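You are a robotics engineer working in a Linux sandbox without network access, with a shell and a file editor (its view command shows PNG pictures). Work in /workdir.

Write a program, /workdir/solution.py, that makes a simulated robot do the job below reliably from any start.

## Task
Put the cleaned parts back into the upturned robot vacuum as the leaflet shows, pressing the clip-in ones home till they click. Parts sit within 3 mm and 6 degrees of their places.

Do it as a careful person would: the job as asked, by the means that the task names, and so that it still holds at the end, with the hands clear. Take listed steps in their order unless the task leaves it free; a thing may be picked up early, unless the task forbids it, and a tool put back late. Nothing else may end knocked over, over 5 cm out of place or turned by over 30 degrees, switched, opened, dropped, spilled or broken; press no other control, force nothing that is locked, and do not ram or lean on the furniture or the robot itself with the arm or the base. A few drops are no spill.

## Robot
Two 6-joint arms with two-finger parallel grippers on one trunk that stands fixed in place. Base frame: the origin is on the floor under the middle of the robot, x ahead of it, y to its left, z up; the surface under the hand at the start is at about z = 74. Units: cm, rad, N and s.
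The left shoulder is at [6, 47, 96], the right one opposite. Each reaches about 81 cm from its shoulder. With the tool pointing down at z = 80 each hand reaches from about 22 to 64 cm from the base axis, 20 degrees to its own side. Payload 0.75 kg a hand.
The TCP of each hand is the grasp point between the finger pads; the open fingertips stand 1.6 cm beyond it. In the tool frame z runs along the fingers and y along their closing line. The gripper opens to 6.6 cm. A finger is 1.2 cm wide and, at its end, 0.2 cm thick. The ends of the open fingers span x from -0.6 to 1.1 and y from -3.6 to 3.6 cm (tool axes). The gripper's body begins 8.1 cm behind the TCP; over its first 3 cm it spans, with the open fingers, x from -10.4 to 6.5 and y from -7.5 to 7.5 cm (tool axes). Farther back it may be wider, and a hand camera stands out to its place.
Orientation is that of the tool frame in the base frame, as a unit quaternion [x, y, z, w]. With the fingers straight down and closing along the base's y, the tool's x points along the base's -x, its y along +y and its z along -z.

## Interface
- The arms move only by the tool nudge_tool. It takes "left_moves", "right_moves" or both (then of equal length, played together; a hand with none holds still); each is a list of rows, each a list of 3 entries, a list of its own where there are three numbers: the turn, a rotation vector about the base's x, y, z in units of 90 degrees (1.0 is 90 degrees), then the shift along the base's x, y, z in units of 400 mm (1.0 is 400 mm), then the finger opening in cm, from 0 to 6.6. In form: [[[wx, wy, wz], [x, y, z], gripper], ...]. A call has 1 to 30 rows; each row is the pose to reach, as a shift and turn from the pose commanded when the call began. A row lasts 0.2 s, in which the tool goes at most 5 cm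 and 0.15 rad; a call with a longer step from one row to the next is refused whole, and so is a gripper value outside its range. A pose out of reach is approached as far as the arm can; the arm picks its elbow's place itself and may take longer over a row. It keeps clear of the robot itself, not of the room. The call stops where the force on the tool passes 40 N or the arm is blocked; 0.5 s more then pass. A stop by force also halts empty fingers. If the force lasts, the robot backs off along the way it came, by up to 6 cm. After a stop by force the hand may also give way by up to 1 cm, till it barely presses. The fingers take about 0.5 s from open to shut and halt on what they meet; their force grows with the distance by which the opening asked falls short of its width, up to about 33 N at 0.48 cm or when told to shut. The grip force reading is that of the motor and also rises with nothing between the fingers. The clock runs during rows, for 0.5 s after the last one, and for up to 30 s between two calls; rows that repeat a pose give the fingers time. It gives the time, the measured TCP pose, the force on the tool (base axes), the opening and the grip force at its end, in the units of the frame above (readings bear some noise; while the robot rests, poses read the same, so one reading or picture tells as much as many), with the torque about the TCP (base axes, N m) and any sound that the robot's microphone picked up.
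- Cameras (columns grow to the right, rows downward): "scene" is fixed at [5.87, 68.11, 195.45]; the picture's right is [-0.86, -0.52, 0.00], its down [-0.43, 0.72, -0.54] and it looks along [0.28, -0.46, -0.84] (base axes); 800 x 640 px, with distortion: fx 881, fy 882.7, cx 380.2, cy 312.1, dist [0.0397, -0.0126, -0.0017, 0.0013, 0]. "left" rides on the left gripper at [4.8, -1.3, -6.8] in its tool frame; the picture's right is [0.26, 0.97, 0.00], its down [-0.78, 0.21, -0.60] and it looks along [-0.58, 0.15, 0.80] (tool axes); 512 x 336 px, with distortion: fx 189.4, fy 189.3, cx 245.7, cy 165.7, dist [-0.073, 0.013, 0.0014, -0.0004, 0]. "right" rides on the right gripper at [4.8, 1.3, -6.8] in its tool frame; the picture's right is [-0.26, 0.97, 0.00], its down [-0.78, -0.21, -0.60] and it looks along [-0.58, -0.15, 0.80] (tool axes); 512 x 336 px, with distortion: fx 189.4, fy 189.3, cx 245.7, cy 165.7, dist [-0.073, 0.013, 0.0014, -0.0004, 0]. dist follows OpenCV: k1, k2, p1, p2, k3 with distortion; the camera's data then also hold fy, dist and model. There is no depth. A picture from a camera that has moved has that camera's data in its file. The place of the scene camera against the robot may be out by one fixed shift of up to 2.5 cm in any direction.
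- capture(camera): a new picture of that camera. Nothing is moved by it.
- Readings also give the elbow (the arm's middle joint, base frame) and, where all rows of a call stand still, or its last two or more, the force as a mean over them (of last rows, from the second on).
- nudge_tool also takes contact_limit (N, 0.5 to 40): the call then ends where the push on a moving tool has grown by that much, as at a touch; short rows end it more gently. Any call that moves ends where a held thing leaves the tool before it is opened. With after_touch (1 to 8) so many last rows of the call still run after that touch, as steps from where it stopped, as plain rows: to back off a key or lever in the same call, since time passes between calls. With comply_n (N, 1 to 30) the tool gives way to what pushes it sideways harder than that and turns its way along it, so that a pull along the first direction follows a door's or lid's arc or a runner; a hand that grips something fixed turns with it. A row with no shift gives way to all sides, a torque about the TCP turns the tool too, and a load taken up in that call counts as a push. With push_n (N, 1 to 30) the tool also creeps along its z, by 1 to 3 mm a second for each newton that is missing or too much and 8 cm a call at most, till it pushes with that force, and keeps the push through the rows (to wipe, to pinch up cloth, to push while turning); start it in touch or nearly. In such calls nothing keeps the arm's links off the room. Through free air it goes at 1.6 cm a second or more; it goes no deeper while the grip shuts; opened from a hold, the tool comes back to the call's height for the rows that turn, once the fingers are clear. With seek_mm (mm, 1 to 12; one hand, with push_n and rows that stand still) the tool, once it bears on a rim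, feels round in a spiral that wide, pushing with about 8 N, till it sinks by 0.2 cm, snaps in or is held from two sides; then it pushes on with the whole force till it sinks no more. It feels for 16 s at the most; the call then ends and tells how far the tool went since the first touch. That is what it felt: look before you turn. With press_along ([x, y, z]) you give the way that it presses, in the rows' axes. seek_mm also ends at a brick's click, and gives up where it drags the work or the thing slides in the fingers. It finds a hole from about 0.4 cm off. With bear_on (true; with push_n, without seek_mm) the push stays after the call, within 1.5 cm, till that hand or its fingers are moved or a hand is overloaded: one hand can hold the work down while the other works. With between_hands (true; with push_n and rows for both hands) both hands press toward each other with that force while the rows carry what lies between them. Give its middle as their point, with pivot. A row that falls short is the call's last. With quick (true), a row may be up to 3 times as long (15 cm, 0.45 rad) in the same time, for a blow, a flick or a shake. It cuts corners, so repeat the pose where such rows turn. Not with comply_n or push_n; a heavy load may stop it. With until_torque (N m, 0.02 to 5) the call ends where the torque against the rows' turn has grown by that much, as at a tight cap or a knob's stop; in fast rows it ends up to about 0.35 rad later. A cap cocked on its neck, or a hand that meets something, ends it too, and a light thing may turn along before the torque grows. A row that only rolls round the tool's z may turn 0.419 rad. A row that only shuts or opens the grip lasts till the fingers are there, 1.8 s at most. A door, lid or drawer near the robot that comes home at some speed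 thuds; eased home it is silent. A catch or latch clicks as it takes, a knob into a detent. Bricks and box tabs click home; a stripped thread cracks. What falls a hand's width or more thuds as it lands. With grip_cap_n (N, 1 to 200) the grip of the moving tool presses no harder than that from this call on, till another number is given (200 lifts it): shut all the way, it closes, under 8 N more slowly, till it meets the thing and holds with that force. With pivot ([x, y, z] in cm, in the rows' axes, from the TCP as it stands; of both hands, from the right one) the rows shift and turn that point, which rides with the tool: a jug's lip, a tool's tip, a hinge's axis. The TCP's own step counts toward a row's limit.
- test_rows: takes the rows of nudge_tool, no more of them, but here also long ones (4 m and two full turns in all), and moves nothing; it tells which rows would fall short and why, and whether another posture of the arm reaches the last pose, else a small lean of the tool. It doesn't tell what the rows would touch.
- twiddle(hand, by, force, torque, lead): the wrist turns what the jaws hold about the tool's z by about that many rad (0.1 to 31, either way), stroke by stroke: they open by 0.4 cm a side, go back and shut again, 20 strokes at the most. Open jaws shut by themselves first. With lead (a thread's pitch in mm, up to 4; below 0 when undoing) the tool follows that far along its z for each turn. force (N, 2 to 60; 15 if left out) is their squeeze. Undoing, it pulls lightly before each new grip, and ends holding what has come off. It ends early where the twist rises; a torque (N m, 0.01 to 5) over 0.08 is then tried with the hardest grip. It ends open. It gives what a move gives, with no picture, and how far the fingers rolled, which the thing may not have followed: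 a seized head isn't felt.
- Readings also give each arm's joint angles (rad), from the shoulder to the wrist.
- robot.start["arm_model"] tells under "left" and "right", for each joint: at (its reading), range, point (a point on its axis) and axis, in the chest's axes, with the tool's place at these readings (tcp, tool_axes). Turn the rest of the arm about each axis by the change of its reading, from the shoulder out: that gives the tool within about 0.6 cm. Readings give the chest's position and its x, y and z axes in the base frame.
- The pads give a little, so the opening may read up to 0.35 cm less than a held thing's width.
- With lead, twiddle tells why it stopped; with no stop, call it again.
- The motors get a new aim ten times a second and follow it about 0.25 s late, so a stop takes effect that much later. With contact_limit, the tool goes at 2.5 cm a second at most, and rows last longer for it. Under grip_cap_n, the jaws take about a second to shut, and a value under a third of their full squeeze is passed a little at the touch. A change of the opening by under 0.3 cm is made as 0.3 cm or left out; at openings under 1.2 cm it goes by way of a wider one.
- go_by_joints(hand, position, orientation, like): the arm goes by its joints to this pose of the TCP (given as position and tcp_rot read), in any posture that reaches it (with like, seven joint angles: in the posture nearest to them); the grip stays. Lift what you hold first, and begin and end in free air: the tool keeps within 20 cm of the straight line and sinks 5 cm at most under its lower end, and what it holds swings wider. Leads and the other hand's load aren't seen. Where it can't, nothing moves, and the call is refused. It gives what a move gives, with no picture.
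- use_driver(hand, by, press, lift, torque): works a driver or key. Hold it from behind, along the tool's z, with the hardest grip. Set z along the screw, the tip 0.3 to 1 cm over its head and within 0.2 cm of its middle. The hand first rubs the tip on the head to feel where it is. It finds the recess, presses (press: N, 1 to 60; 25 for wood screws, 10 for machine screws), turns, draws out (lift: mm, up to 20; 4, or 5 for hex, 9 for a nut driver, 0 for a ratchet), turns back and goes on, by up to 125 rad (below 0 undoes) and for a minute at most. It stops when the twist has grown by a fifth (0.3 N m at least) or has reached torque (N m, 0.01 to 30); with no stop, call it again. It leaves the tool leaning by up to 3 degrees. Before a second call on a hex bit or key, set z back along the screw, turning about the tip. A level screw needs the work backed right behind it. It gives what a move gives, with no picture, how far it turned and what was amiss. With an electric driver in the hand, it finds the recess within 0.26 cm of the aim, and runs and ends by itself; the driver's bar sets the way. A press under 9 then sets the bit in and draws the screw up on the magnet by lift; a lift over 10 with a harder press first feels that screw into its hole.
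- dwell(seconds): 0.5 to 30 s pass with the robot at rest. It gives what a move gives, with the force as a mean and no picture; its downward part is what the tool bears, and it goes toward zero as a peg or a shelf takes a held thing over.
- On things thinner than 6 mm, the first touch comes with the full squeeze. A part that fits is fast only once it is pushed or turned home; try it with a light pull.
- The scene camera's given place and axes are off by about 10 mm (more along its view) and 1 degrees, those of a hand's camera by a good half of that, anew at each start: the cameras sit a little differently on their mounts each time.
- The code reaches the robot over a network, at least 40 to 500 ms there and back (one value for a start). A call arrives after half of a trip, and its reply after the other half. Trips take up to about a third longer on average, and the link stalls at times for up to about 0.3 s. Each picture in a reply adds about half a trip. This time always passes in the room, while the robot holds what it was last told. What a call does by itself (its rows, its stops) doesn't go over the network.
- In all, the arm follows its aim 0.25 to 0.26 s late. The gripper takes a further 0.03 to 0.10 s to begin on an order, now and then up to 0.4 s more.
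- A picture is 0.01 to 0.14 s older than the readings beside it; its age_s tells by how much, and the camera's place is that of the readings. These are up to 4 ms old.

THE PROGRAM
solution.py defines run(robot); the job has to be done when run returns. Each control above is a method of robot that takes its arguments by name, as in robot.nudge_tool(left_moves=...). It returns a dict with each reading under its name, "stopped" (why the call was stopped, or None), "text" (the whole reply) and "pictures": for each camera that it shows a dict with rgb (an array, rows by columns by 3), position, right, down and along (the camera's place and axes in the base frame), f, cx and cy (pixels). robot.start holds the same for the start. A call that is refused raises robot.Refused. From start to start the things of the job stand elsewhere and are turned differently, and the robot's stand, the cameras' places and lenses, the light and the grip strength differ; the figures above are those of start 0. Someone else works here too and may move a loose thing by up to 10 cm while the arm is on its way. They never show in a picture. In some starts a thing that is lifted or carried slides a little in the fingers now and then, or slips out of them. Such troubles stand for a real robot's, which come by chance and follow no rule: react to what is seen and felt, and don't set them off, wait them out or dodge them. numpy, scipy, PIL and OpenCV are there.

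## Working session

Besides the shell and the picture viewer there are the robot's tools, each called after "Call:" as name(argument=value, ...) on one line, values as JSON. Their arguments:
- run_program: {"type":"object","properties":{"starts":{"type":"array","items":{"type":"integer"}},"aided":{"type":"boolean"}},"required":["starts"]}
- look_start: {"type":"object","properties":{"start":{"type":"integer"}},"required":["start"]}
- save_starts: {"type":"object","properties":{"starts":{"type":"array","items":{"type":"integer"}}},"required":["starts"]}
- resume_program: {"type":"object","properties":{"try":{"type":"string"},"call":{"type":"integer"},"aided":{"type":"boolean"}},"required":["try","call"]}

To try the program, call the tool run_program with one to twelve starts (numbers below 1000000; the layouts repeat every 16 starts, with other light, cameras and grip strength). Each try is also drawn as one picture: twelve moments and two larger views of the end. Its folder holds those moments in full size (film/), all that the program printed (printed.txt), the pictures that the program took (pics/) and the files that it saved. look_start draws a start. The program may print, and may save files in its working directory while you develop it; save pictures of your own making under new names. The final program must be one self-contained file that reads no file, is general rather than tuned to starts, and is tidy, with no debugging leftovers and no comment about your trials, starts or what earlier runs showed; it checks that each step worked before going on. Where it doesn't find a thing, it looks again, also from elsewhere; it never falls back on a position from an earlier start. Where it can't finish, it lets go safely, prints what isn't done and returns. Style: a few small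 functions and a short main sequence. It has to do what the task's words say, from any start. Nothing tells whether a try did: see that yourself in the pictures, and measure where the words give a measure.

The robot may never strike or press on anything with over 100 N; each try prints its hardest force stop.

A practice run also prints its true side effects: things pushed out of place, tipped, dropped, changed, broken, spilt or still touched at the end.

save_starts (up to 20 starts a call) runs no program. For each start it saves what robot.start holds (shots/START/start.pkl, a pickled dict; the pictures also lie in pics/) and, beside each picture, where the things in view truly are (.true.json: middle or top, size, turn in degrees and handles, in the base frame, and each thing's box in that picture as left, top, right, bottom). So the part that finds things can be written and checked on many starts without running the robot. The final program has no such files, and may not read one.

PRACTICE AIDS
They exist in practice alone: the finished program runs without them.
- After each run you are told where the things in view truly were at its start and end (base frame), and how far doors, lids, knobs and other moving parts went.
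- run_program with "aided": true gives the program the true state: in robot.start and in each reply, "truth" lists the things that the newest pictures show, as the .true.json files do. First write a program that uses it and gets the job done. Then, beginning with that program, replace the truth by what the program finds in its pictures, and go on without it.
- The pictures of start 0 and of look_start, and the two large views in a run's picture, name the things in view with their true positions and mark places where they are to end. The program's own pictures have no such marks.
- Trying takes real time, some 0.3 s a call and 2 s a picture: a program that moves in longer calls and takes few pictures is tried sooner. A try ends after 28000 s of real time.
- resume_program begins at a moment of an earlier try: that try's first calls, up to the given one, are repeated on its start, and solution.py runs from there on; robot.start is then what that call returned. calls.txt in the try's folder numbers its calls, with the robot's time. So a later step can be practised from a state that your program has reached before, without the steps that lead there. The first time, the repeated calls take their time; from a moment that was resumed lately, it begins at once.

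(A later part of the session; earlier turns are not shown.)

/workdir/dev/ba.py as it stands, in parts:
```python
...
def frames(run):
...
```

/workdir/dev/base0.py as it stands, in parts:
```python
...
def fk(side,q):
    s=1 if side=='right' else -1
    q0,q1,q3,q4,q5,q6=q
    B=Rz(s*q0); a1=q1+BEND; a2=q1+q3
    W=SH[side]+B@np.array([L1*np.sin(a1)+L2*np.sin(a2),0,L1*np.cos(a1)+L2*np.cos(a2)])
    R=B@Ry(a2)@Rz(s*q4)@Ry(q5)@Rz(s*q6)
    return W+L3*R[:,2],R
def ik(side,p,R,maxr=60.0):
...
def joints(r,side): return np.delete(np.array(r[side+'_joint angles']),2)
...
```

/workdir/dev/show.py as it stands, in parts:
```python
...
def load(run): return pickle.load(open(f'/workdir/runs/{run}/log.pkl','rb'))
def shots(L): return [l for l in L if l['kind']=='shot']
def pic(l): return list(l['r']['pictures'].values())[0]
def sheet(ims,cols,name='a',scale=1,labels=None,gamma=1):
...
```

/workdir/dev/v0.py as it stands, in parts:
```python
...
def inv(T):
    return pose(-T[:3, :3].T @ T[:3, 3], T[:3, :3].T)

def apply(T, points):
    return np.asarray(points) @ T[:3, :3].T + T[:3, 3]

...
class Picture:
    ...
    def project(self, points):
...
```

```bash
cd /workdir
cat dev/show.py dev/ba.py dev/fitvac.py; cat shots/1/pics/*scene*.true.json | head -c 3000
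```

```text
import cv2,numpy as np,pickle
def load(run): return pickle.load(open(f'/workdir/runs/{run}/log.pkl','rb'))
def shots(L): return [l for l in L if l['kind']=='shot']
def pic(l): return list(l['r']['pictures'].values())[0]
def sheet(ims,cols,name='a',scale=1,labels=None,gamma=1):
    out=[]
    for k,i in enumerate(ims):
        i=np.ascontiguousarray(i[:,:,::-1]) if i.ndim==3 else cv2.cvtColor(i,cv2.COLOR_GRAY2BGR)
        if gamma!=1: i=(255*(i/255.)**gamma).astype(np.uint8)
        if scale!=1: i=cv2.resize(i,None,fx=scale,fy=scale,interpolation=cv2.INTER_CUBIC if scale>1 else cv2.INTER_AREA)
        cv2.putText(i,str(labels[k] if labels is not None else k),(4,16),0,0.55,(0,255,255),1,cv2.LINE_AA); out.append(i)
    h=max(i.shape[0] for i in out); w=max(i.shape[1] for i in out)
    out=[cv2.copyMakeBorder(i,0,h-i.shape[0],0,w-i.shape[1],0) for i in out]
    while len(out)%cols: out.append(out[0]*0)
    cv2.imwrite(f'/workdir/pics/{name}.png',np.vstack([np.hstack(out[i:i+cols]) for i in range(0,len(out),cols)]))
from show import *
import v0
from v0 import *
np.set_printoptions(precision=3,suppress=True,linewidth=200)
def draw(p,found,img=None,s=1,col=(0,255,0)):
    if img is None: img=cv2.resize((255*(p.raw/255.)**0.65).astype(np.uint8),None,fx=s,fy=s,interpolation=cv2.INTER_CUBIC)
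    if found is None: return img
    for x,w,sh in zip(found['px'],found['weight'],found['share']):
        c=col if w>0.25*sh else (255,0,0)
        q=((x+0.5)*s-0.5).round().astype(int); cv2.circle(img,(int(q[0]),int(q[1])),0 if s<2 else 1,c,-1)
    return img
def reading(r,side): return pose(r[side+'_position'],Rotation.from_quat(r[side+'_tcp_rot']).as_matrix())
def frames(run):
    L=load(run); out=[]; last=None
    for l in L:
        if l['kind']=='move': last=l['r']
        else: out.append(dict(l,read=last,run=run))
    W={s:np.percentile([Picture.white(pic(l)['rgb'].astype(np.float32)) for l in out if l['side']==s],65,axis=0) for s in set(l['side'] for l in out)}
    for l in out:
        l['pic']=Picture(pic(l),W[l['side']]); l['tool']=reading(l['read'],l['side']); l['w']=l['read'][l['side']+'_gripper_width']
        l['mount']=inv(l['tool'])@l['pic'].place
    return out
def bundle(make,P,free,views,iters=4,sig=0.3,reaches=(3,2)):
    """views: dicts with pic,T,T0,info,others,arg; make(P,arg)->Shape"""
    P0=dict(P); n=len(free)
    for it in range(iters):
        A=np.eye(n)/sig**2; b=-np.array([P[k]-P0[k] for k in free])/sig**2; rs=[]; cache={}
        for v in views:
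            key=v.get('arg')
            if key not in cache:
                v0.COUNTS={'i':0}; S=[make(P,key)]
                for k in free:
                    v0.COUNTS['i']=0; S.append(make(dict(P,**{k:P[k]+0.001}),key))
                v0.COUNTS=None; cache[key]=S
            S=cache[key]
            T,q,f=refine(v['pic'],S[0],v['T0'],v['info'],v['others'],reaches,v['T']); v['T'],v['q'],v['f']=T,q,f
            if f is None or q<v.get('minq',0.3): continue
            def px(s):
                s.lumps,l=[],s.lumps; at=outline(s,T)[1]; s.lumps=l
                return (v['pic'].project(apply(T,at[f['keep']]))*f['normal']).sum(1)
            base=px(S[0]); D=np.stack([(px(s)-base)/0.001 for s in S[1:]],1); D[np.abs(D)>500]=0
            w=f['weight']/0.49; J=f['J']
            B=(J.T*w)@D; H=np.linalg.inv((J.T*w)@J+v['info'])
            A+=(D.T*w)@D-B.T@H@B; b+=(D.T*w)@f['res']
            rs.append(np.sqrt((w*f['res']**2).sum()/w.sum()))
        x=np.linalg.solve(A,b)
        for k,d in zip(free,x): P[k]+=d
    sd=np.sqrt(np.diag(np.linalg.inv(A)))
    print('views',len(rs),'of',len(views),'rms %.2f'%np.mean(rs),' '.join('%s=%.3f(%.3f)'%(k,P[k],s) for k,s in zip(free,sd)))
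    return P
from ba import *
import fitfing2
FP,FG=pickle.load(open('fing.pkl','rb'))
def fing(w):
    s=Shape()
    from scipy.spatial import ConvexHull
    for k in (-1,1):
        for pts in ([(-0.05,0,1.6),(0.95,0,1.6),(-0.05,.2,1.6),(0.95,.2,1.6),(-2.6,0,-6),(2.4,.6,-6),(2.,2.2,-3),(-1.7,2.2,-3)],
                    [(2.,.4,-1.9),(2.,2.2,-1.9),(2.6,0.4,-3.5),(3.2,2.3,-3.5),(2.6,0.4,-7),(3.2,2.3,-7),(-2,0,-7),(-2,2.3,-7),(-2,2.2,-2)]):
            e=ConvexHull((np.array(pts)+[0,w/2,0])*[1,k,1]).equations; s.lumps.append(np.c_[e[:,:3],-e[:,3]])
    return s
P=dict(R=15.2,cx=6.15,c0=6.2,c1=12.1,rx=7.15,r0=-2.9,r1=0.,r2=0.25,r3=3.3,w0=9.55,w1=13.1,wa=-3.95,wb=4.1,g0=7.55,g1=8.3,ga=-1.1,gb=1.35,bx=3.75,b0=-9.2,b1=-5.2,
       ky=-12.35,kr=1.62,p0=2.8,p1=4.2,pa=-13.3,pb=-11.4,s0=11.5,s1=13.1,sa=-7.,sb=-6.,l0=7.35,l1=10.4,la=6.1,lb=9.9,px=8.9,py=-9.9,pr=0.35,ph=1.0,hs=0.02)
def vac(P,_=None):
    s=Shape(0.4)
    s.patch(both(P['cx']),(P['c0'],P['c1']),0,DARK).patch(both(P['rx']),(P['r0'],P['r1']),0,DARK).patch(both(P['rx']),(P['r2'],P['r3']),0,DARK)
    s.patch(both(P['bx']),(P['b0'],P['b1']),0,DARK).patch((P['l0'],P['l1']),(P['la'],P['lb']),0,WHITE)
    s.ring(pose((0,P['ky'],0)),P['kr'],0,0,MARK,DARK).ring(pose(),P['R'],0,0,MARK,LIGHT)
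    for k in (-1,1):
        m=lambda a,b:sorted((k*P[a],k*P[b]))
        s.patch(m('w0','w1'),(P['wa'],P['wb']),0,DARK).patch(m('g0','g1'),(P['ga'],P['gb']),0,DARK).patch(m('s0','s1'),(P['sa'],P['sb']),P['hs'],DARK).patch(m('p0','p1'),(P['pa'],P['pb']),P['hs'],ANY)
        s.drum(pose((k*P['px'],P['py'],0)),P['pr'],(0,P['ph']),0.1,ANY,rims=(1,))
    return s
TONES[DARK]=(0,0.6,0,0.02,0.1); TONES[WHITE]=(0.4,1.6,0,0,0.08); TONES[LIGHT]=(0.15,1.2,-0.01,0.03,0.08)
if __name__=='__main__':
    V=[]
    for run in ['004_start8','005_start1','005_start6']:
        for l in frames(run):
            if l['tag']!='vac': continue
            t=l['read']['truth'][0]; W=pose(t['centre'][:2]+[80.6])@spin(Z,t['yaw'])
            mount=l['mount']@inv(twist(FG[(int(run[9:]),l['side'])]))
            mount=inv(inv(l['mount'])@twist(FG[(int(run[9:]),l['side'])]))
            T0=inv(l['tool']@mount)@W; oth=[(fing(6.6),inv(mount),0.1)]
            S=vac(P); c=sweep(l['pic'],S,T0,oth,3,[-3,0,3],0.3,5)
            T,q,f=max((refine(l['pic'],S,U,loose(1.5,4),oth,(12,8,5,3)) for U in c),key=lambda r:r[1])
            V.append(dict(pic=l['pic'],T0=T0,T=T,info=loose(3,6),others=oth,l=l,W=W,mount=mount))
    P=bundle(vac,P,[k for k in P if k!='R'],V,iters=6,sig=0.3,reaches=(4,3,2))
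    for v in V:
        E=v['W']@inv(v['T'])@inv(v['mount']); print(v['l']['run'],v['l']['side'],'%.2f'%v['q'],(E[:3,3]-v['l']['tool'][:3,3]).round(2),Rotation.from_matrix(E[:3,:3]@v['l']['tool'][:3,:3].T).as_rotvec(degrees=True).round(1))
    sheet([draw(v['pic'],v['f']) for v in V[::5][:9]],3)
    pickle.dump((P,[dict(run=v['l']['run'],side=v['l']['side'],q=v['q'],T=v['T'],mount=v['mount'],read=v['l']['read'],W=v['W'],tool=v['l']['tool']) for v in V]),open('vac.pkl','wb'))
{"time_s": 0.0, "things": [{"name": "robot vacuum", "centre": [46.2, -8.4, 77.9], "size": [31.0, 31.0, 7.9], "yaw": -89.0, "tilt": 0, "foot_top_z": [74.0, 81.9], "box": [275, 155, 471, 330]}, {"name": "battery pack", "centre": [41.3, 14.5, 75.0], "size": [7.2, 3.8, 2.0], "yaw": -124.0, "tilt": 0, "foot_top_z": [74.0, 76.0], "box": [290, 345, 344, 387]}, {"name": "brush roller", "centre": [28.1, -36.5, 75.4], "size": [14.0, 2.8, 2.8], "yaw": 105.0, "tilt": 0, "foot_top_z": [74.0, 76.8], "box": [530, 147, 562, 218]}, {"name": "brush roller", "centre": [34.8, -33.7, 75.4], "size": [14.0, 2.8, 2.8], "yaw": -86.0, "tilt": 0, "foot_top_z": [74.0, 76.8], "box": [481, 143, 529, 211]}, {"name": "foam filter", "centre": [35.3, -52.6, 74.6], "size": [5.2, 4.6, 1.3], "yaw": 18.0, "tilt": 0, "foot_top_z": [74.0, 75.3], "box": [531, 101, 564, 128]}, {"name": "pleated filter", "centre": [47.0, -52.6, 74.7], "size": [5.2, 4.6, 1.4], "yaw": -41.0, "tilt": 0, "foot_top_z": [74.0, 75.4], "box": [495, 85, 500, 104]}, {"name": "battery cover", "centre": [32.7, 38.8, 74.5], "size": [8.4, 5.0, 1.0], "yaw": 10.0, "tilt": 0, "foot_top_z": [74.0, 75.0], "box": [226, 510, 302, 572]}, {"name": "drive wheel unit", "centre": [42.0, 25.1, 75.6], "size": [3.2, 7.8, 5.4], "yaw": -141.0, "tilt": 90, "foot_top_z": [74.0, 77.2], "box":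 [248, 389, 289, 451]}, {"name": "drive wheel unit", "centre": [47.6, 38.8, 75.6], "size": [3.2, 7.8, 5.4], "yaw": -31.0, "tilt": 90, "foot_top_z": [74.0, 77.2], "box": [141, 457, 211, 513]}, {"name": "swivel caster", "centre": [32.8, 27.9, 75.7], "size": [3.1, 3.1, 3.4], "yaw": -37.0, "tilt": 0, "foot_top_z": [74.0, 77.3], "box": [300, 457, 324, 484]}, {"name": "side brush", "centre": [56.2, 17.3, 74.8], "size": [9.2, 2.2, 1.7], "yaw": 81.0, "tilt": 0, "foot_top_z": [74.0, 75.7], "box": [201, 311, 251, 354]}, {"name": "side brush", "centre": [56.1, 36.4, 74.8], "size": [9.2, 2.2, 1.7], "yaw": 50.0, "tilt": 0, "foot_top_z": [74.0, 75.7], "box": [105, 421, 173, 445]}, {"name": "roller guard", "centre": [43.9, -35.9, 75.2], "size": [17.0, 7.6, 2.4], "yaw": -101.0, "tilt": 0, "foot_top_z": [74.0, 76.4], "box": [419, 113, 511, 186]}, {"name": "dust cassette", "centre": [62.6, -32.1, 76.0], "size": [12.0, 5.6, 4.0], "yaw": -157.0, "tilt": 0, "foot_top_z": [74.0, 78.0], "box": [332, 96, 401, 141]}, {"name": "cassette lid", "centre": [57.5, -51.2, 74.5], "size": [12.0, 5.6, 1.0], "yaw": 109.0, "tilt": 0, "foot_top_z": [74.0, 75.0], "box": [422, 53, 459, 100]}, {"name": "leaflet", "centre": [74.0, 22.0, 87.3], "size": [42.0, 19.3, 26.5], "yaw": -90.0, "tilt": 0, "foot_top_z": [74.0, 100.5], "box": [-43, 76, 251, 443]}]}
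```

```bash
cd /workdir/dev && cat > crops.py <<'E'
from show import *
import sys
def crops(name,runs=('004_start8','005_start1','005_start6'),n=8,size=250,minw=45):
    out=[]
    for run in runs:
        for i,l in enumerate(shots(load(run))):
            if l['tag']!=name: continue
            for t in l['r'].get('truth',[]):
                if t['name']==name:
                    b=t['box']; c=((b[0]+b[2])/2,(b[1]+b[3])/2); h=max(b[2]-b[0],b[3]-b[1])*0.6+4
                    if b[0]<0 or b[1]<0 or b[2]>511 or b[3]>335 or h*1.6<minw: continue
                    s=size/(2*h); M=np.array([[s,0,size/2-s*c[0]],[0,s,size/2-s*c[1]]])
                    out.append((h,cv2.warpAffine(pic(l)['rgb'],M,(size,size),flags=cv2.INTER_CUBIC),run[9:]+':%d'%i))
    out.sort(key=lambda o:-o[0]); return out[:n]
if __name__=='__main__':
    ims=[];lab=[]
    for nm in sys.argv[1:]:
        c=crops(nm,n=6); ims+=[o[1] for o in c]+[np.zeros((250,250,3),np.uint8)]*(6-len(c)); lab+=[o[2] for o in c]+['']*(6-len(c))
    sheet(ims,6,labels=lab,gamma=0.7)
E
python3 crops.py "battery pack" "battery cover" "brush roller" "roller guard"; python3 -c "
from show import *
from collections import Counter
for run in ('004_start8','005_start1','005_start6'): print(Counter(l['tag'] for l in shots(load(run))))"
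```

```text
Counter({'vac': 10, 'battery pack': 5, 'battery cover': 5, 'drive wheel unit': 4})
Counter({'vac': 13, 'fingers': 10, 'brush roller': 9, 'pleated filter': 6, 'roller guard': 6, 'cassette lid': 6, 'battery pack': 6, 'drive wheel unit': 6, 'swivel caster': 6, 'foam filter': 5, 'dust cassette': 5, 'battery cover': 5, 'side brush': 3})
Counter({'vac': 22, 'fingers': 10, 'brush roller': 10, 'foam filter': 6, 'roller guard': 6, 'battery cover': 6, 'swivel caster': 6, 'side brush': 6, 'drive wheel unit': 5, 'pleated filter': 4, 'battery pack': 2, 'dust cassette': 1, 'cassette lid': 1})Traceback (most recent call last):
  File "/workdir/dev/crops.py", line 18, in <module>
    c=crops(nm,n=6); ims+=[o[1] for o in c]+[np.zeros((250,250,3),np.uint8)]*(6-len(c)); lab+=[o[2] for o in c]+['']*(6-len(c))
  File "/workdir/dev/crops.py", line 10, in crops
    b=t['box']; c=((b[0]+b[2])/2,(b[1]+b[3])/2); h=max(b[2]-b[0],b[3]-b[1])*0.6+4
      ~^^^^^^^
KeyError: 'box'
```

View /workdir/pics/a.png

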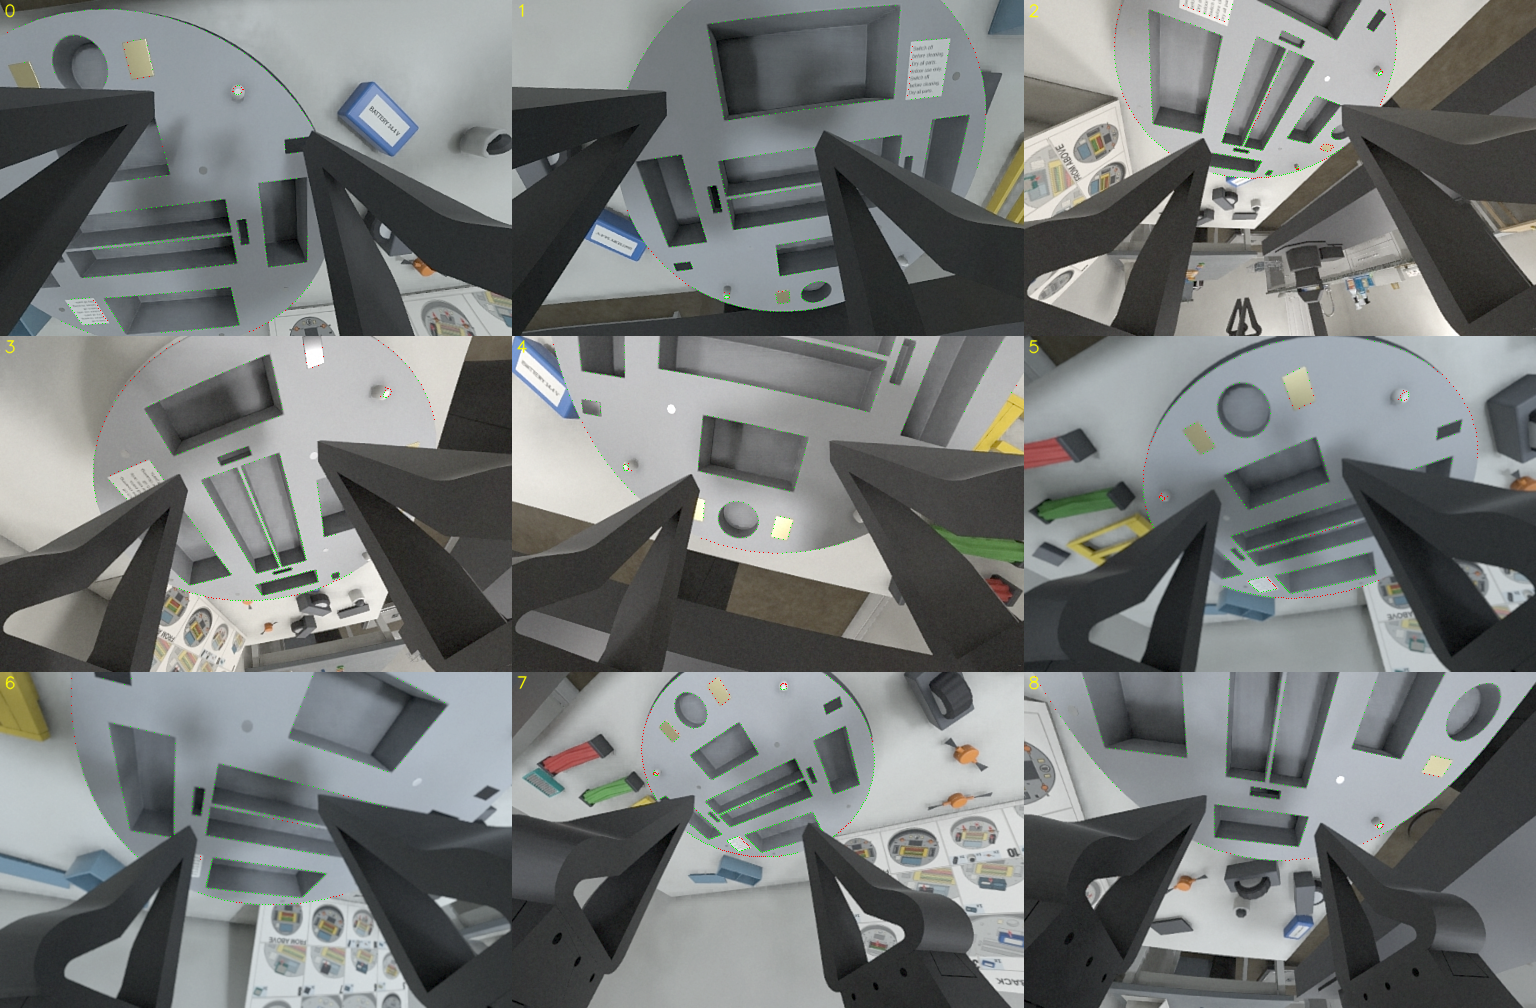

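```bash
cd /workdir/dev && cat > crops.py <<'E'
from ba import *
import sys
FR=None
def crops(name,n=8,size=250):
    global FR
    FR=FR or sum((frames(r) for r in ('004_start8','005_start1','005_start6')),[])
    out=[]
    for i,l in enumerate(FR):
        if l['tag']!=name: continue
        for t in l['r'].get('truth',[]):
            if t['name']==name:
                cam=apply(inv(l['pic'].place),np.array([t['centre']]))
                if cam[0,2]<3: continue
                c=l['pic'].project(cam)[0]; h=(max(t['size'])*0.62+1.5)*189/cam[0,2]
                if not(30<c[0]<480 and 25<c[1]<260): continue
                s=size/(2*h); M=np.array([[s,0,size/2-s*c[0]],[0,s,size/2-s*c[1]]])
                out.append((h,cv2.warpAffine(l['pic'].raw,M,(size,size),flags=cv2.INTER_CUBIC),str(i)))
    out.sort(key=lambda o:-o[0]); return out[:n]
if __name__=='__main__':
    ims=[];lab=[]
    for nm in sys.argv[1:]:
        c=crops(nm,n=6); ims+=[o[1] for o in c]+[np.zeros((250,250,3),np.uint8)]*(6-len(c)); lab+=[o[2] for o in c]+['']*(6-len(c))
    sheet(ims,6,labels=lab,gamma=0.7)
E
python3 crops.py "battery pack" "battery cover" "brush roller" "roller guard"; cp ../pics/a.png ../pics/b.png;  python3 crops.py "dust cassette" "cassette lid" "foam filter" "pleated filter"; cp ../pics/a.png ../pics/c.png; python3 crops.py "drive wheel unit" "swivel caster" "side brush"
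```

```text
(no output)
```

View /workdir/pics/b.png

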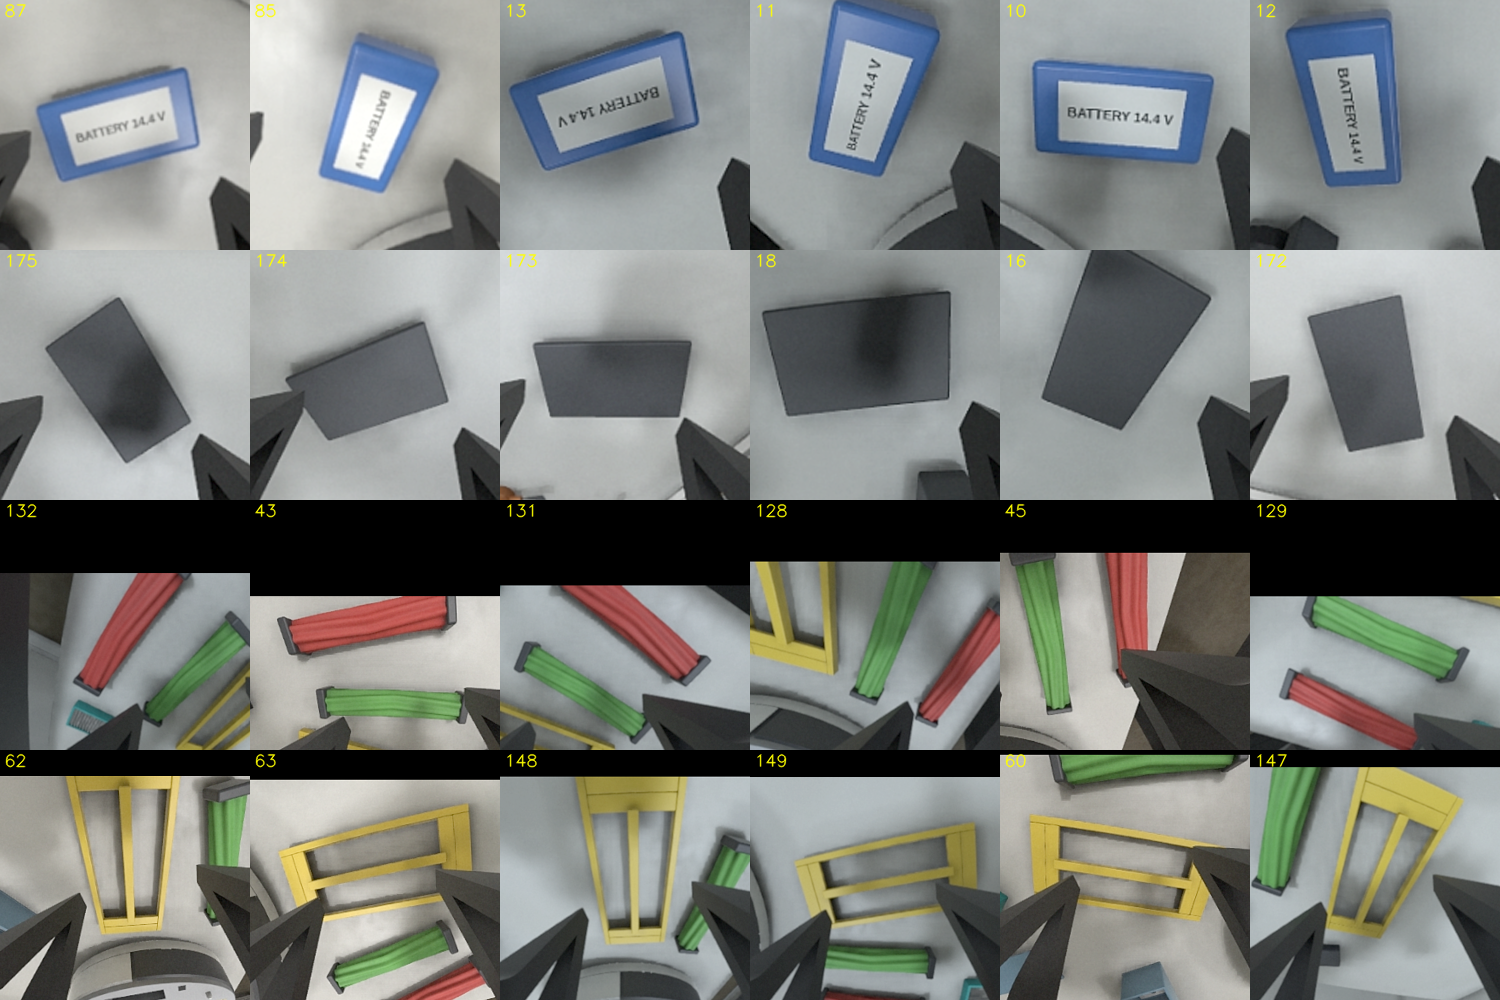

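View /workdir/pics/c.png

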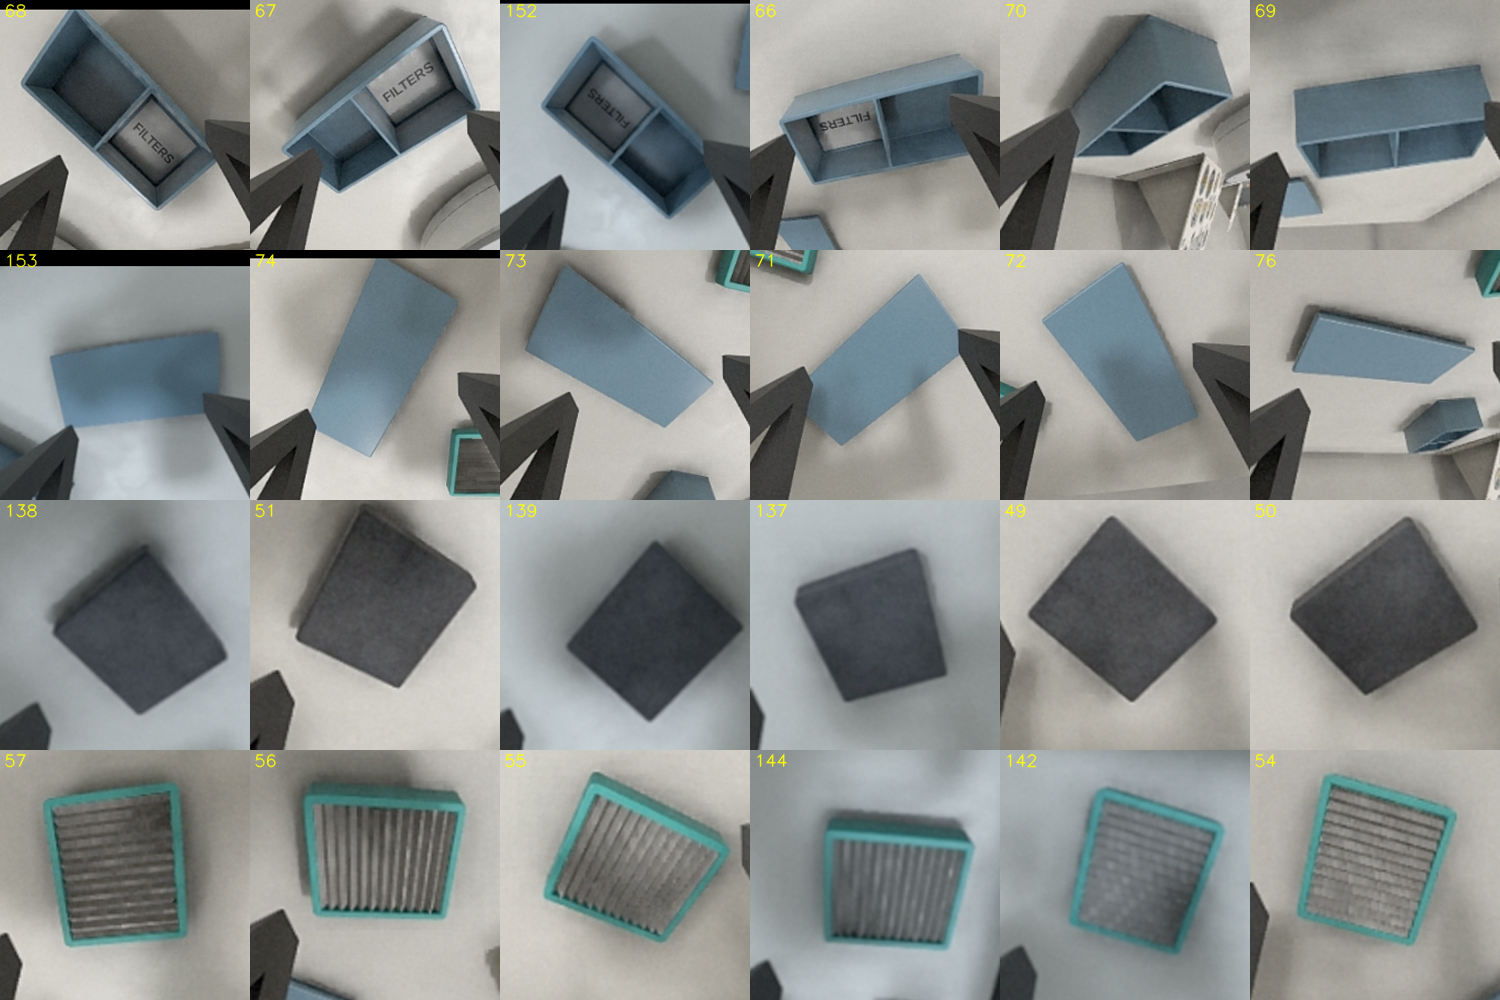

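View /workdir/pics/a.png

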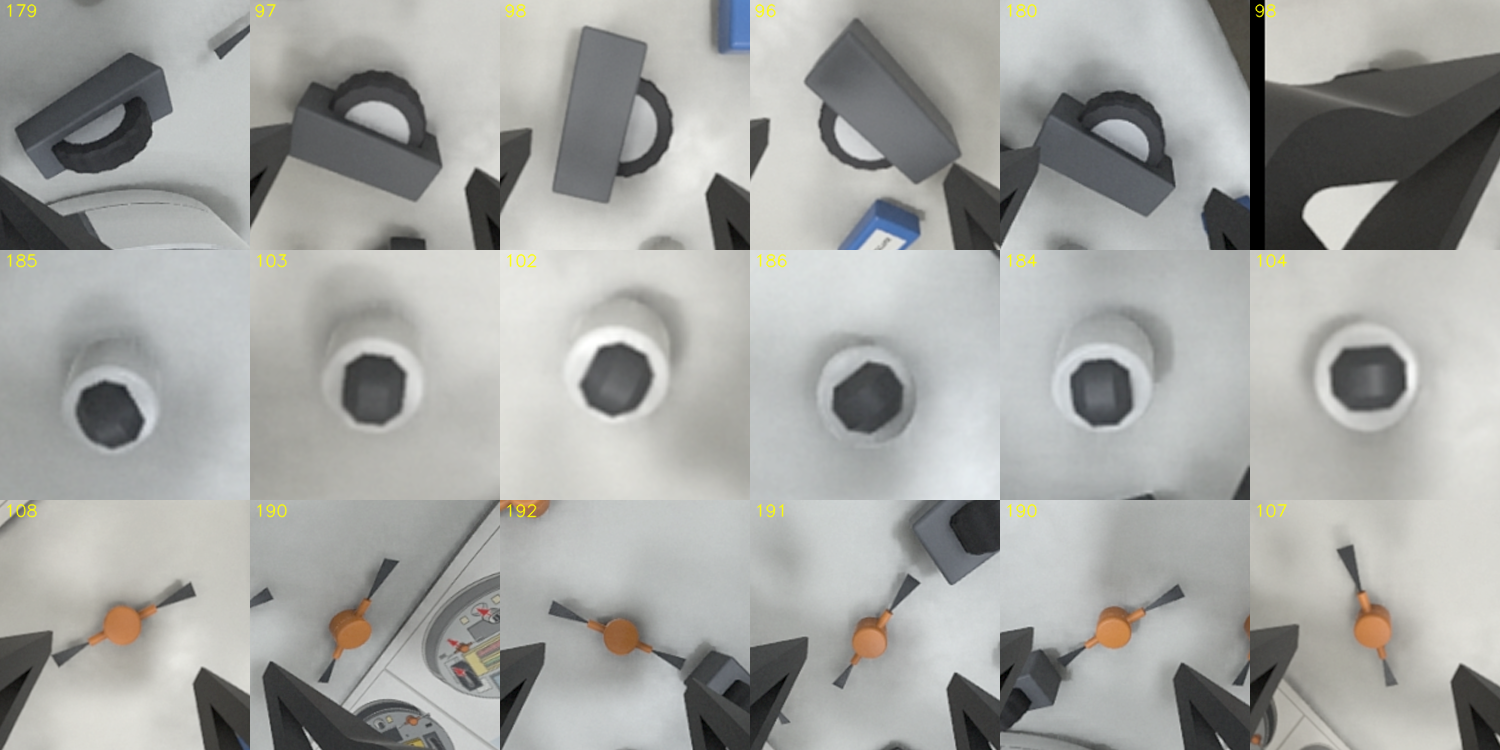

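```bash
cd /workdir && ls pics start0/pics runs/005_start1 runs/002_start1 runs/002_start1/pics | head -80; cat start0/pics/000_scene.json | head -c 1500
```

```text
pics:
a.png
b.png
c.png
m0.png
m1.png
m2.png
m3.png

runs/002_start1:
pics

runs/002_start1/pics:
000_left.json
000_left.png
000_right.json
000_right.png
000_scene.json
000_scene.png

runs/005_start1:
calls.txt
film
film.png
log.pkl
pics
printed.txt
solution.py

start0/pics:
000_left.json
000_left.png
000_right.json
000_right.png
000_scene.json
000_scene.png
{"position": [5.87, 68.11, 195.45], "right": [-0.8559, -0.5172, 0.0], "down": [-0.4346, 0.7191, -0.5423], "along": [0.2805, -0.4641, -0.8402], "f": 881.0, "cx": 380.2, "cy": 312.1, "fy": 882.7, "dist": [0.0397, -0.0126, -0.0017, 0.0013, 0], "model": "radial", "age_s": 0.095}
```

View /workdir/start0/pics/000_scene.png

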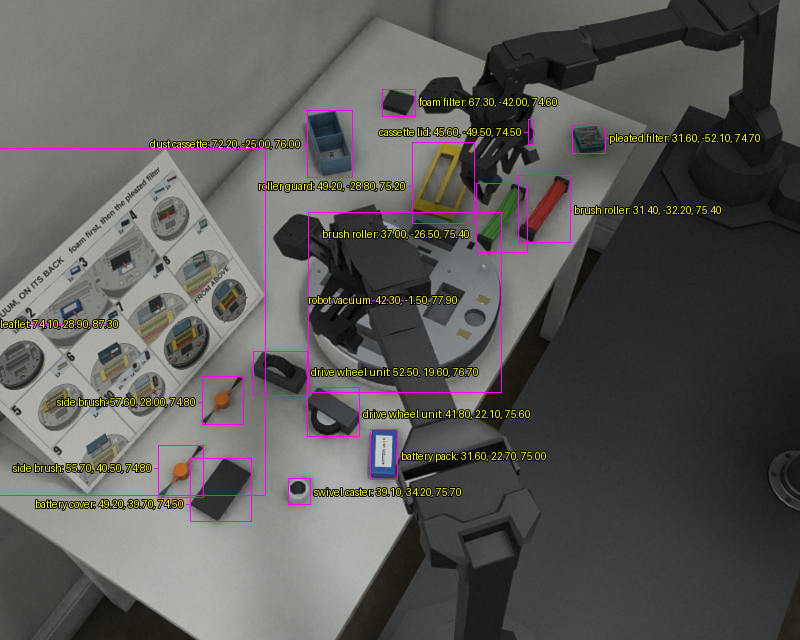

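```bash
cd /workdir/dev && ls ../runs/003_start0 ../runs/003_start0/pics | grep -v json | head -40; python3 -c "
from show import *
import glob
fs=sorted(glob.glob('../runs/003_start0/pics/*.png'))[3:]
sheet([cv2.imread(f)[:,:,::-1] for f in fs if 'scene' not in f][:20],5,scale=0.55)"
```

```text
../runs/003_start0:
calls.txt
film
film.png
log.pkl
pics
printed.txt
solution.py

../runs/003_start0/pics:
000_left.png
000_right.png
000_scene.png
005_left.png
007_left.png
009_left.png
012_left.png
014_left.png
017_left.png
019_left.png
022_left.png
024_left.png
027_left.png
029_left.png
032_left.png
034_scene.png
```

View /workdir/pics/a.png

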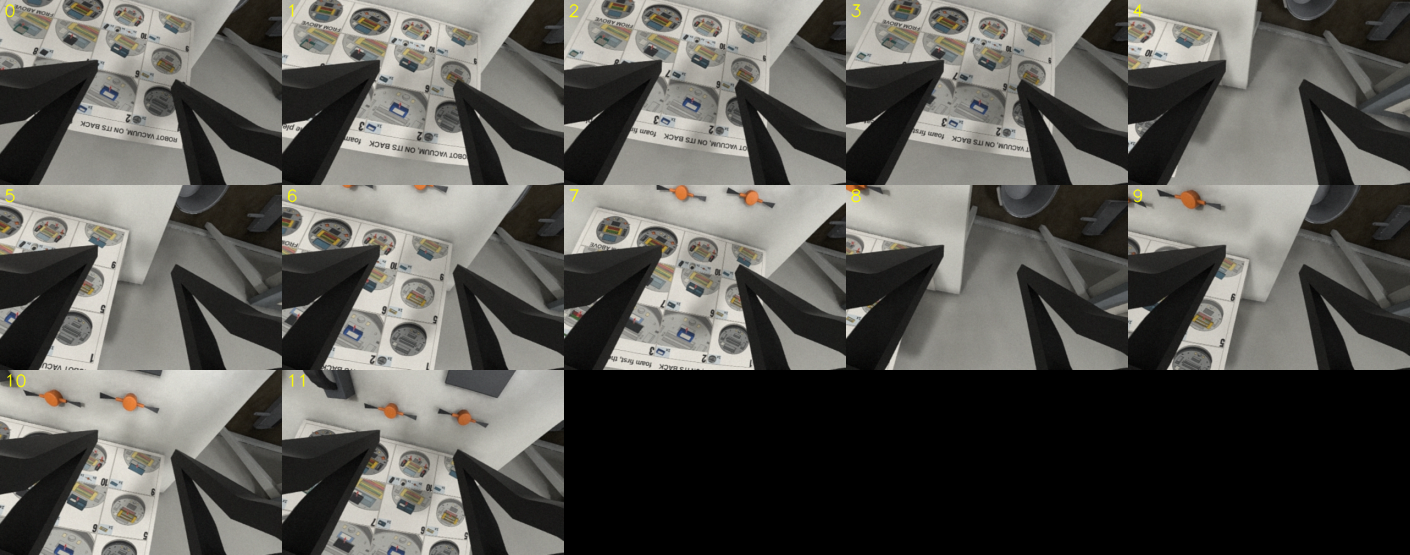

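```bash
cd /workdir && python3 -c "
import pickle,numpy as np,sys
sys.path.insert(0,'dev')
from base0 import *
L=pickle.load(open('runs/006_start0/log.pkl','rb'))
def jac(side,q):
    p,R=fk(side,q); J=[]
    for k in range(6):
        p2,R2=fk(side,q+1e-5*np.eye(6)[k]); J.append(np.r_[(p2-p)/100,Rot.from_matrix(R2@R.T).as_rotvec()]/1e-5)
    return np.array(J).T
E=[];T=[]
for i,e in enumerate(L):
    r=e['r']; qc=ik('right',e['cp'],e['cR'],62); qr=joints(r,'right')
    E.append(qr-qc); T.append(jac('right',qr).T@np.r_[r['right_ft_force'],r['right_torque']])
E=np.array(E);T=np.array(T)
for sl in (slice(0,77),slice(77,None)):
  for j in range(6):
    k,b=np.polyfit(E[sl,j],T[sl,j],1); print(j,'K %.1f Nm/rad'%k,'zero at %.2f deg'%np.degrees(-b/k),'res %.2f'%np.std(T[sl,j]-k*E[sl,j]-b),'lag range',np.degrees(np.percentile(E[sl,j],[2,98])),'tau range',np.percentile(T[sl,j],[2,98]))
"
```

```text
0 K 23.5 Nm/rad zero at -0.29 deg res 0.18 lag range [-0.625  0.13 ] tau range [-0.396  0.466]
1 K 7.1 Nm/rad zero at -1.24 deg res 0.42 lag range [-1.455 -0.118] tau range [-0.711  0.894]
2 K 159.5 Nm/rad zero at 0.66 deg res 0.48 lag range [0.013 1.383] tau range [-2.001  2.03 ]
3 K -14.4 Nm/rad zero at 0.75 deg res 0.11 lag range [0.435 1.081] tau range [-0.212  0.213]
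4 K -94.0 Nm/rad zero at 0.04 deg res 0.60 lag range [-0.103  0.543] tau range [-1.209  1.101]
5 K 6.6 Nm/rad zero at -0.73 deg res 0.03 lag range [-1.496 -0.124] tau range [-0.091  0.075]
0 K 8.4 Nm/rad zero at -0.24 deg res 0.44 lag range [-0.861 -0.089] tau range [-0.807  0.805]
1 K -35.1 Nm/rad zero at 1.77 deg res 0.77 lag range [0.368 2.289] tau range [-1.301  1.696]
2 K 171.2 Nm/rad zero at -0.95 deg res 1.23 lag range [-2.088 -0.17 ] tau range [-2.9    2.871]
3 K 4.0 Nm/rad zero at 1.12 deg res 0.14 lag range [0.814 1.581] tau range [-0.272  0.248]
4 K -113.4 Nm/rad zero at 2.05 deg res 1.47 lag range [1.817 2.827] tau range [-2.449  2.168]
5 K 5.1 Nm/rad zero at -0.56 deg res 0.03 lag range [-1.065 -0.076] tau range [-0.064  0.083]
```

```bash
cd /workdir && python3 -c "
import pickle,numpy as np,sys
sys.path.insert(0,'dev')
from base0 import *
L=pickle.load(open('runs/006_start0/log.pkl','rb'))
E=[];F=[]
for i,e in enumerate(L):
    r=e['r']; qc=ik('right',e['cp'],e['cR'],62); qm=ik('right',np.array(r['right_position']),Rot.from_quat(r['right_tcp_rot']).as_matrix(),62)
    E.append(np.degrees(qm-qc)); F.append(np.r_[r['right_ft_force'],r['right_torque']])
E=np.array(E);F=np.array(F)
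for sl in (slice(0,77),slice(77,None)):
    A=np.c_[E[sl]-E[sl].mean(0),np.ones(len(E[sl]))]; c=np.linalg.lstsq(A,F[sl],rcond=None)[0]; print(c.T); print(np.std(F[sl]-A@c,axis=0))
"
```

```text
[[-2.362  2.878 -7.132 -0.268 -5.667  0.672  1.762]
 [ 0.952  1.809 -2.969  0.658 -2.254  0.301  0.961]
 [ 0.374 -3.303 -2.957  0.156 -1.425  0.177 -0.582]
 [-0.026 -0.011  0.015  0.045 -0.053  0.008 -0.023]
 [ 0.042 -0.02  -0.079 -0.015  0.024 -0.043  0.014]
 [-0.1   -0.013 -0.023 -0.151 -0.021 -0.102 -0.004]]
[0.766 0.553 0.531 0.028 0.044 0.024]
[[  0.999   4.913 -10.206  -3.132 -13.033  -1.492   1.382]
 [  1.957   4.14   -8.929  -1.353 -11.814  -0.673   1.309]
 [  0.447  -1.862  -2.246   0.834  -1.429   0.267  -0.721]
 [ -0.015  -0.006   0.065   0.126   0.074  -0.029  -0.015]
 [ -0.004  -0.01   -0.095   0.083  -0.039   0.012   0.003]
 [ -0.024   0.005   0.008  -0.05    0.042  -0.092  -0.009]]
[1.829 1.515 0.502 0.033 0.037 0.028]
```

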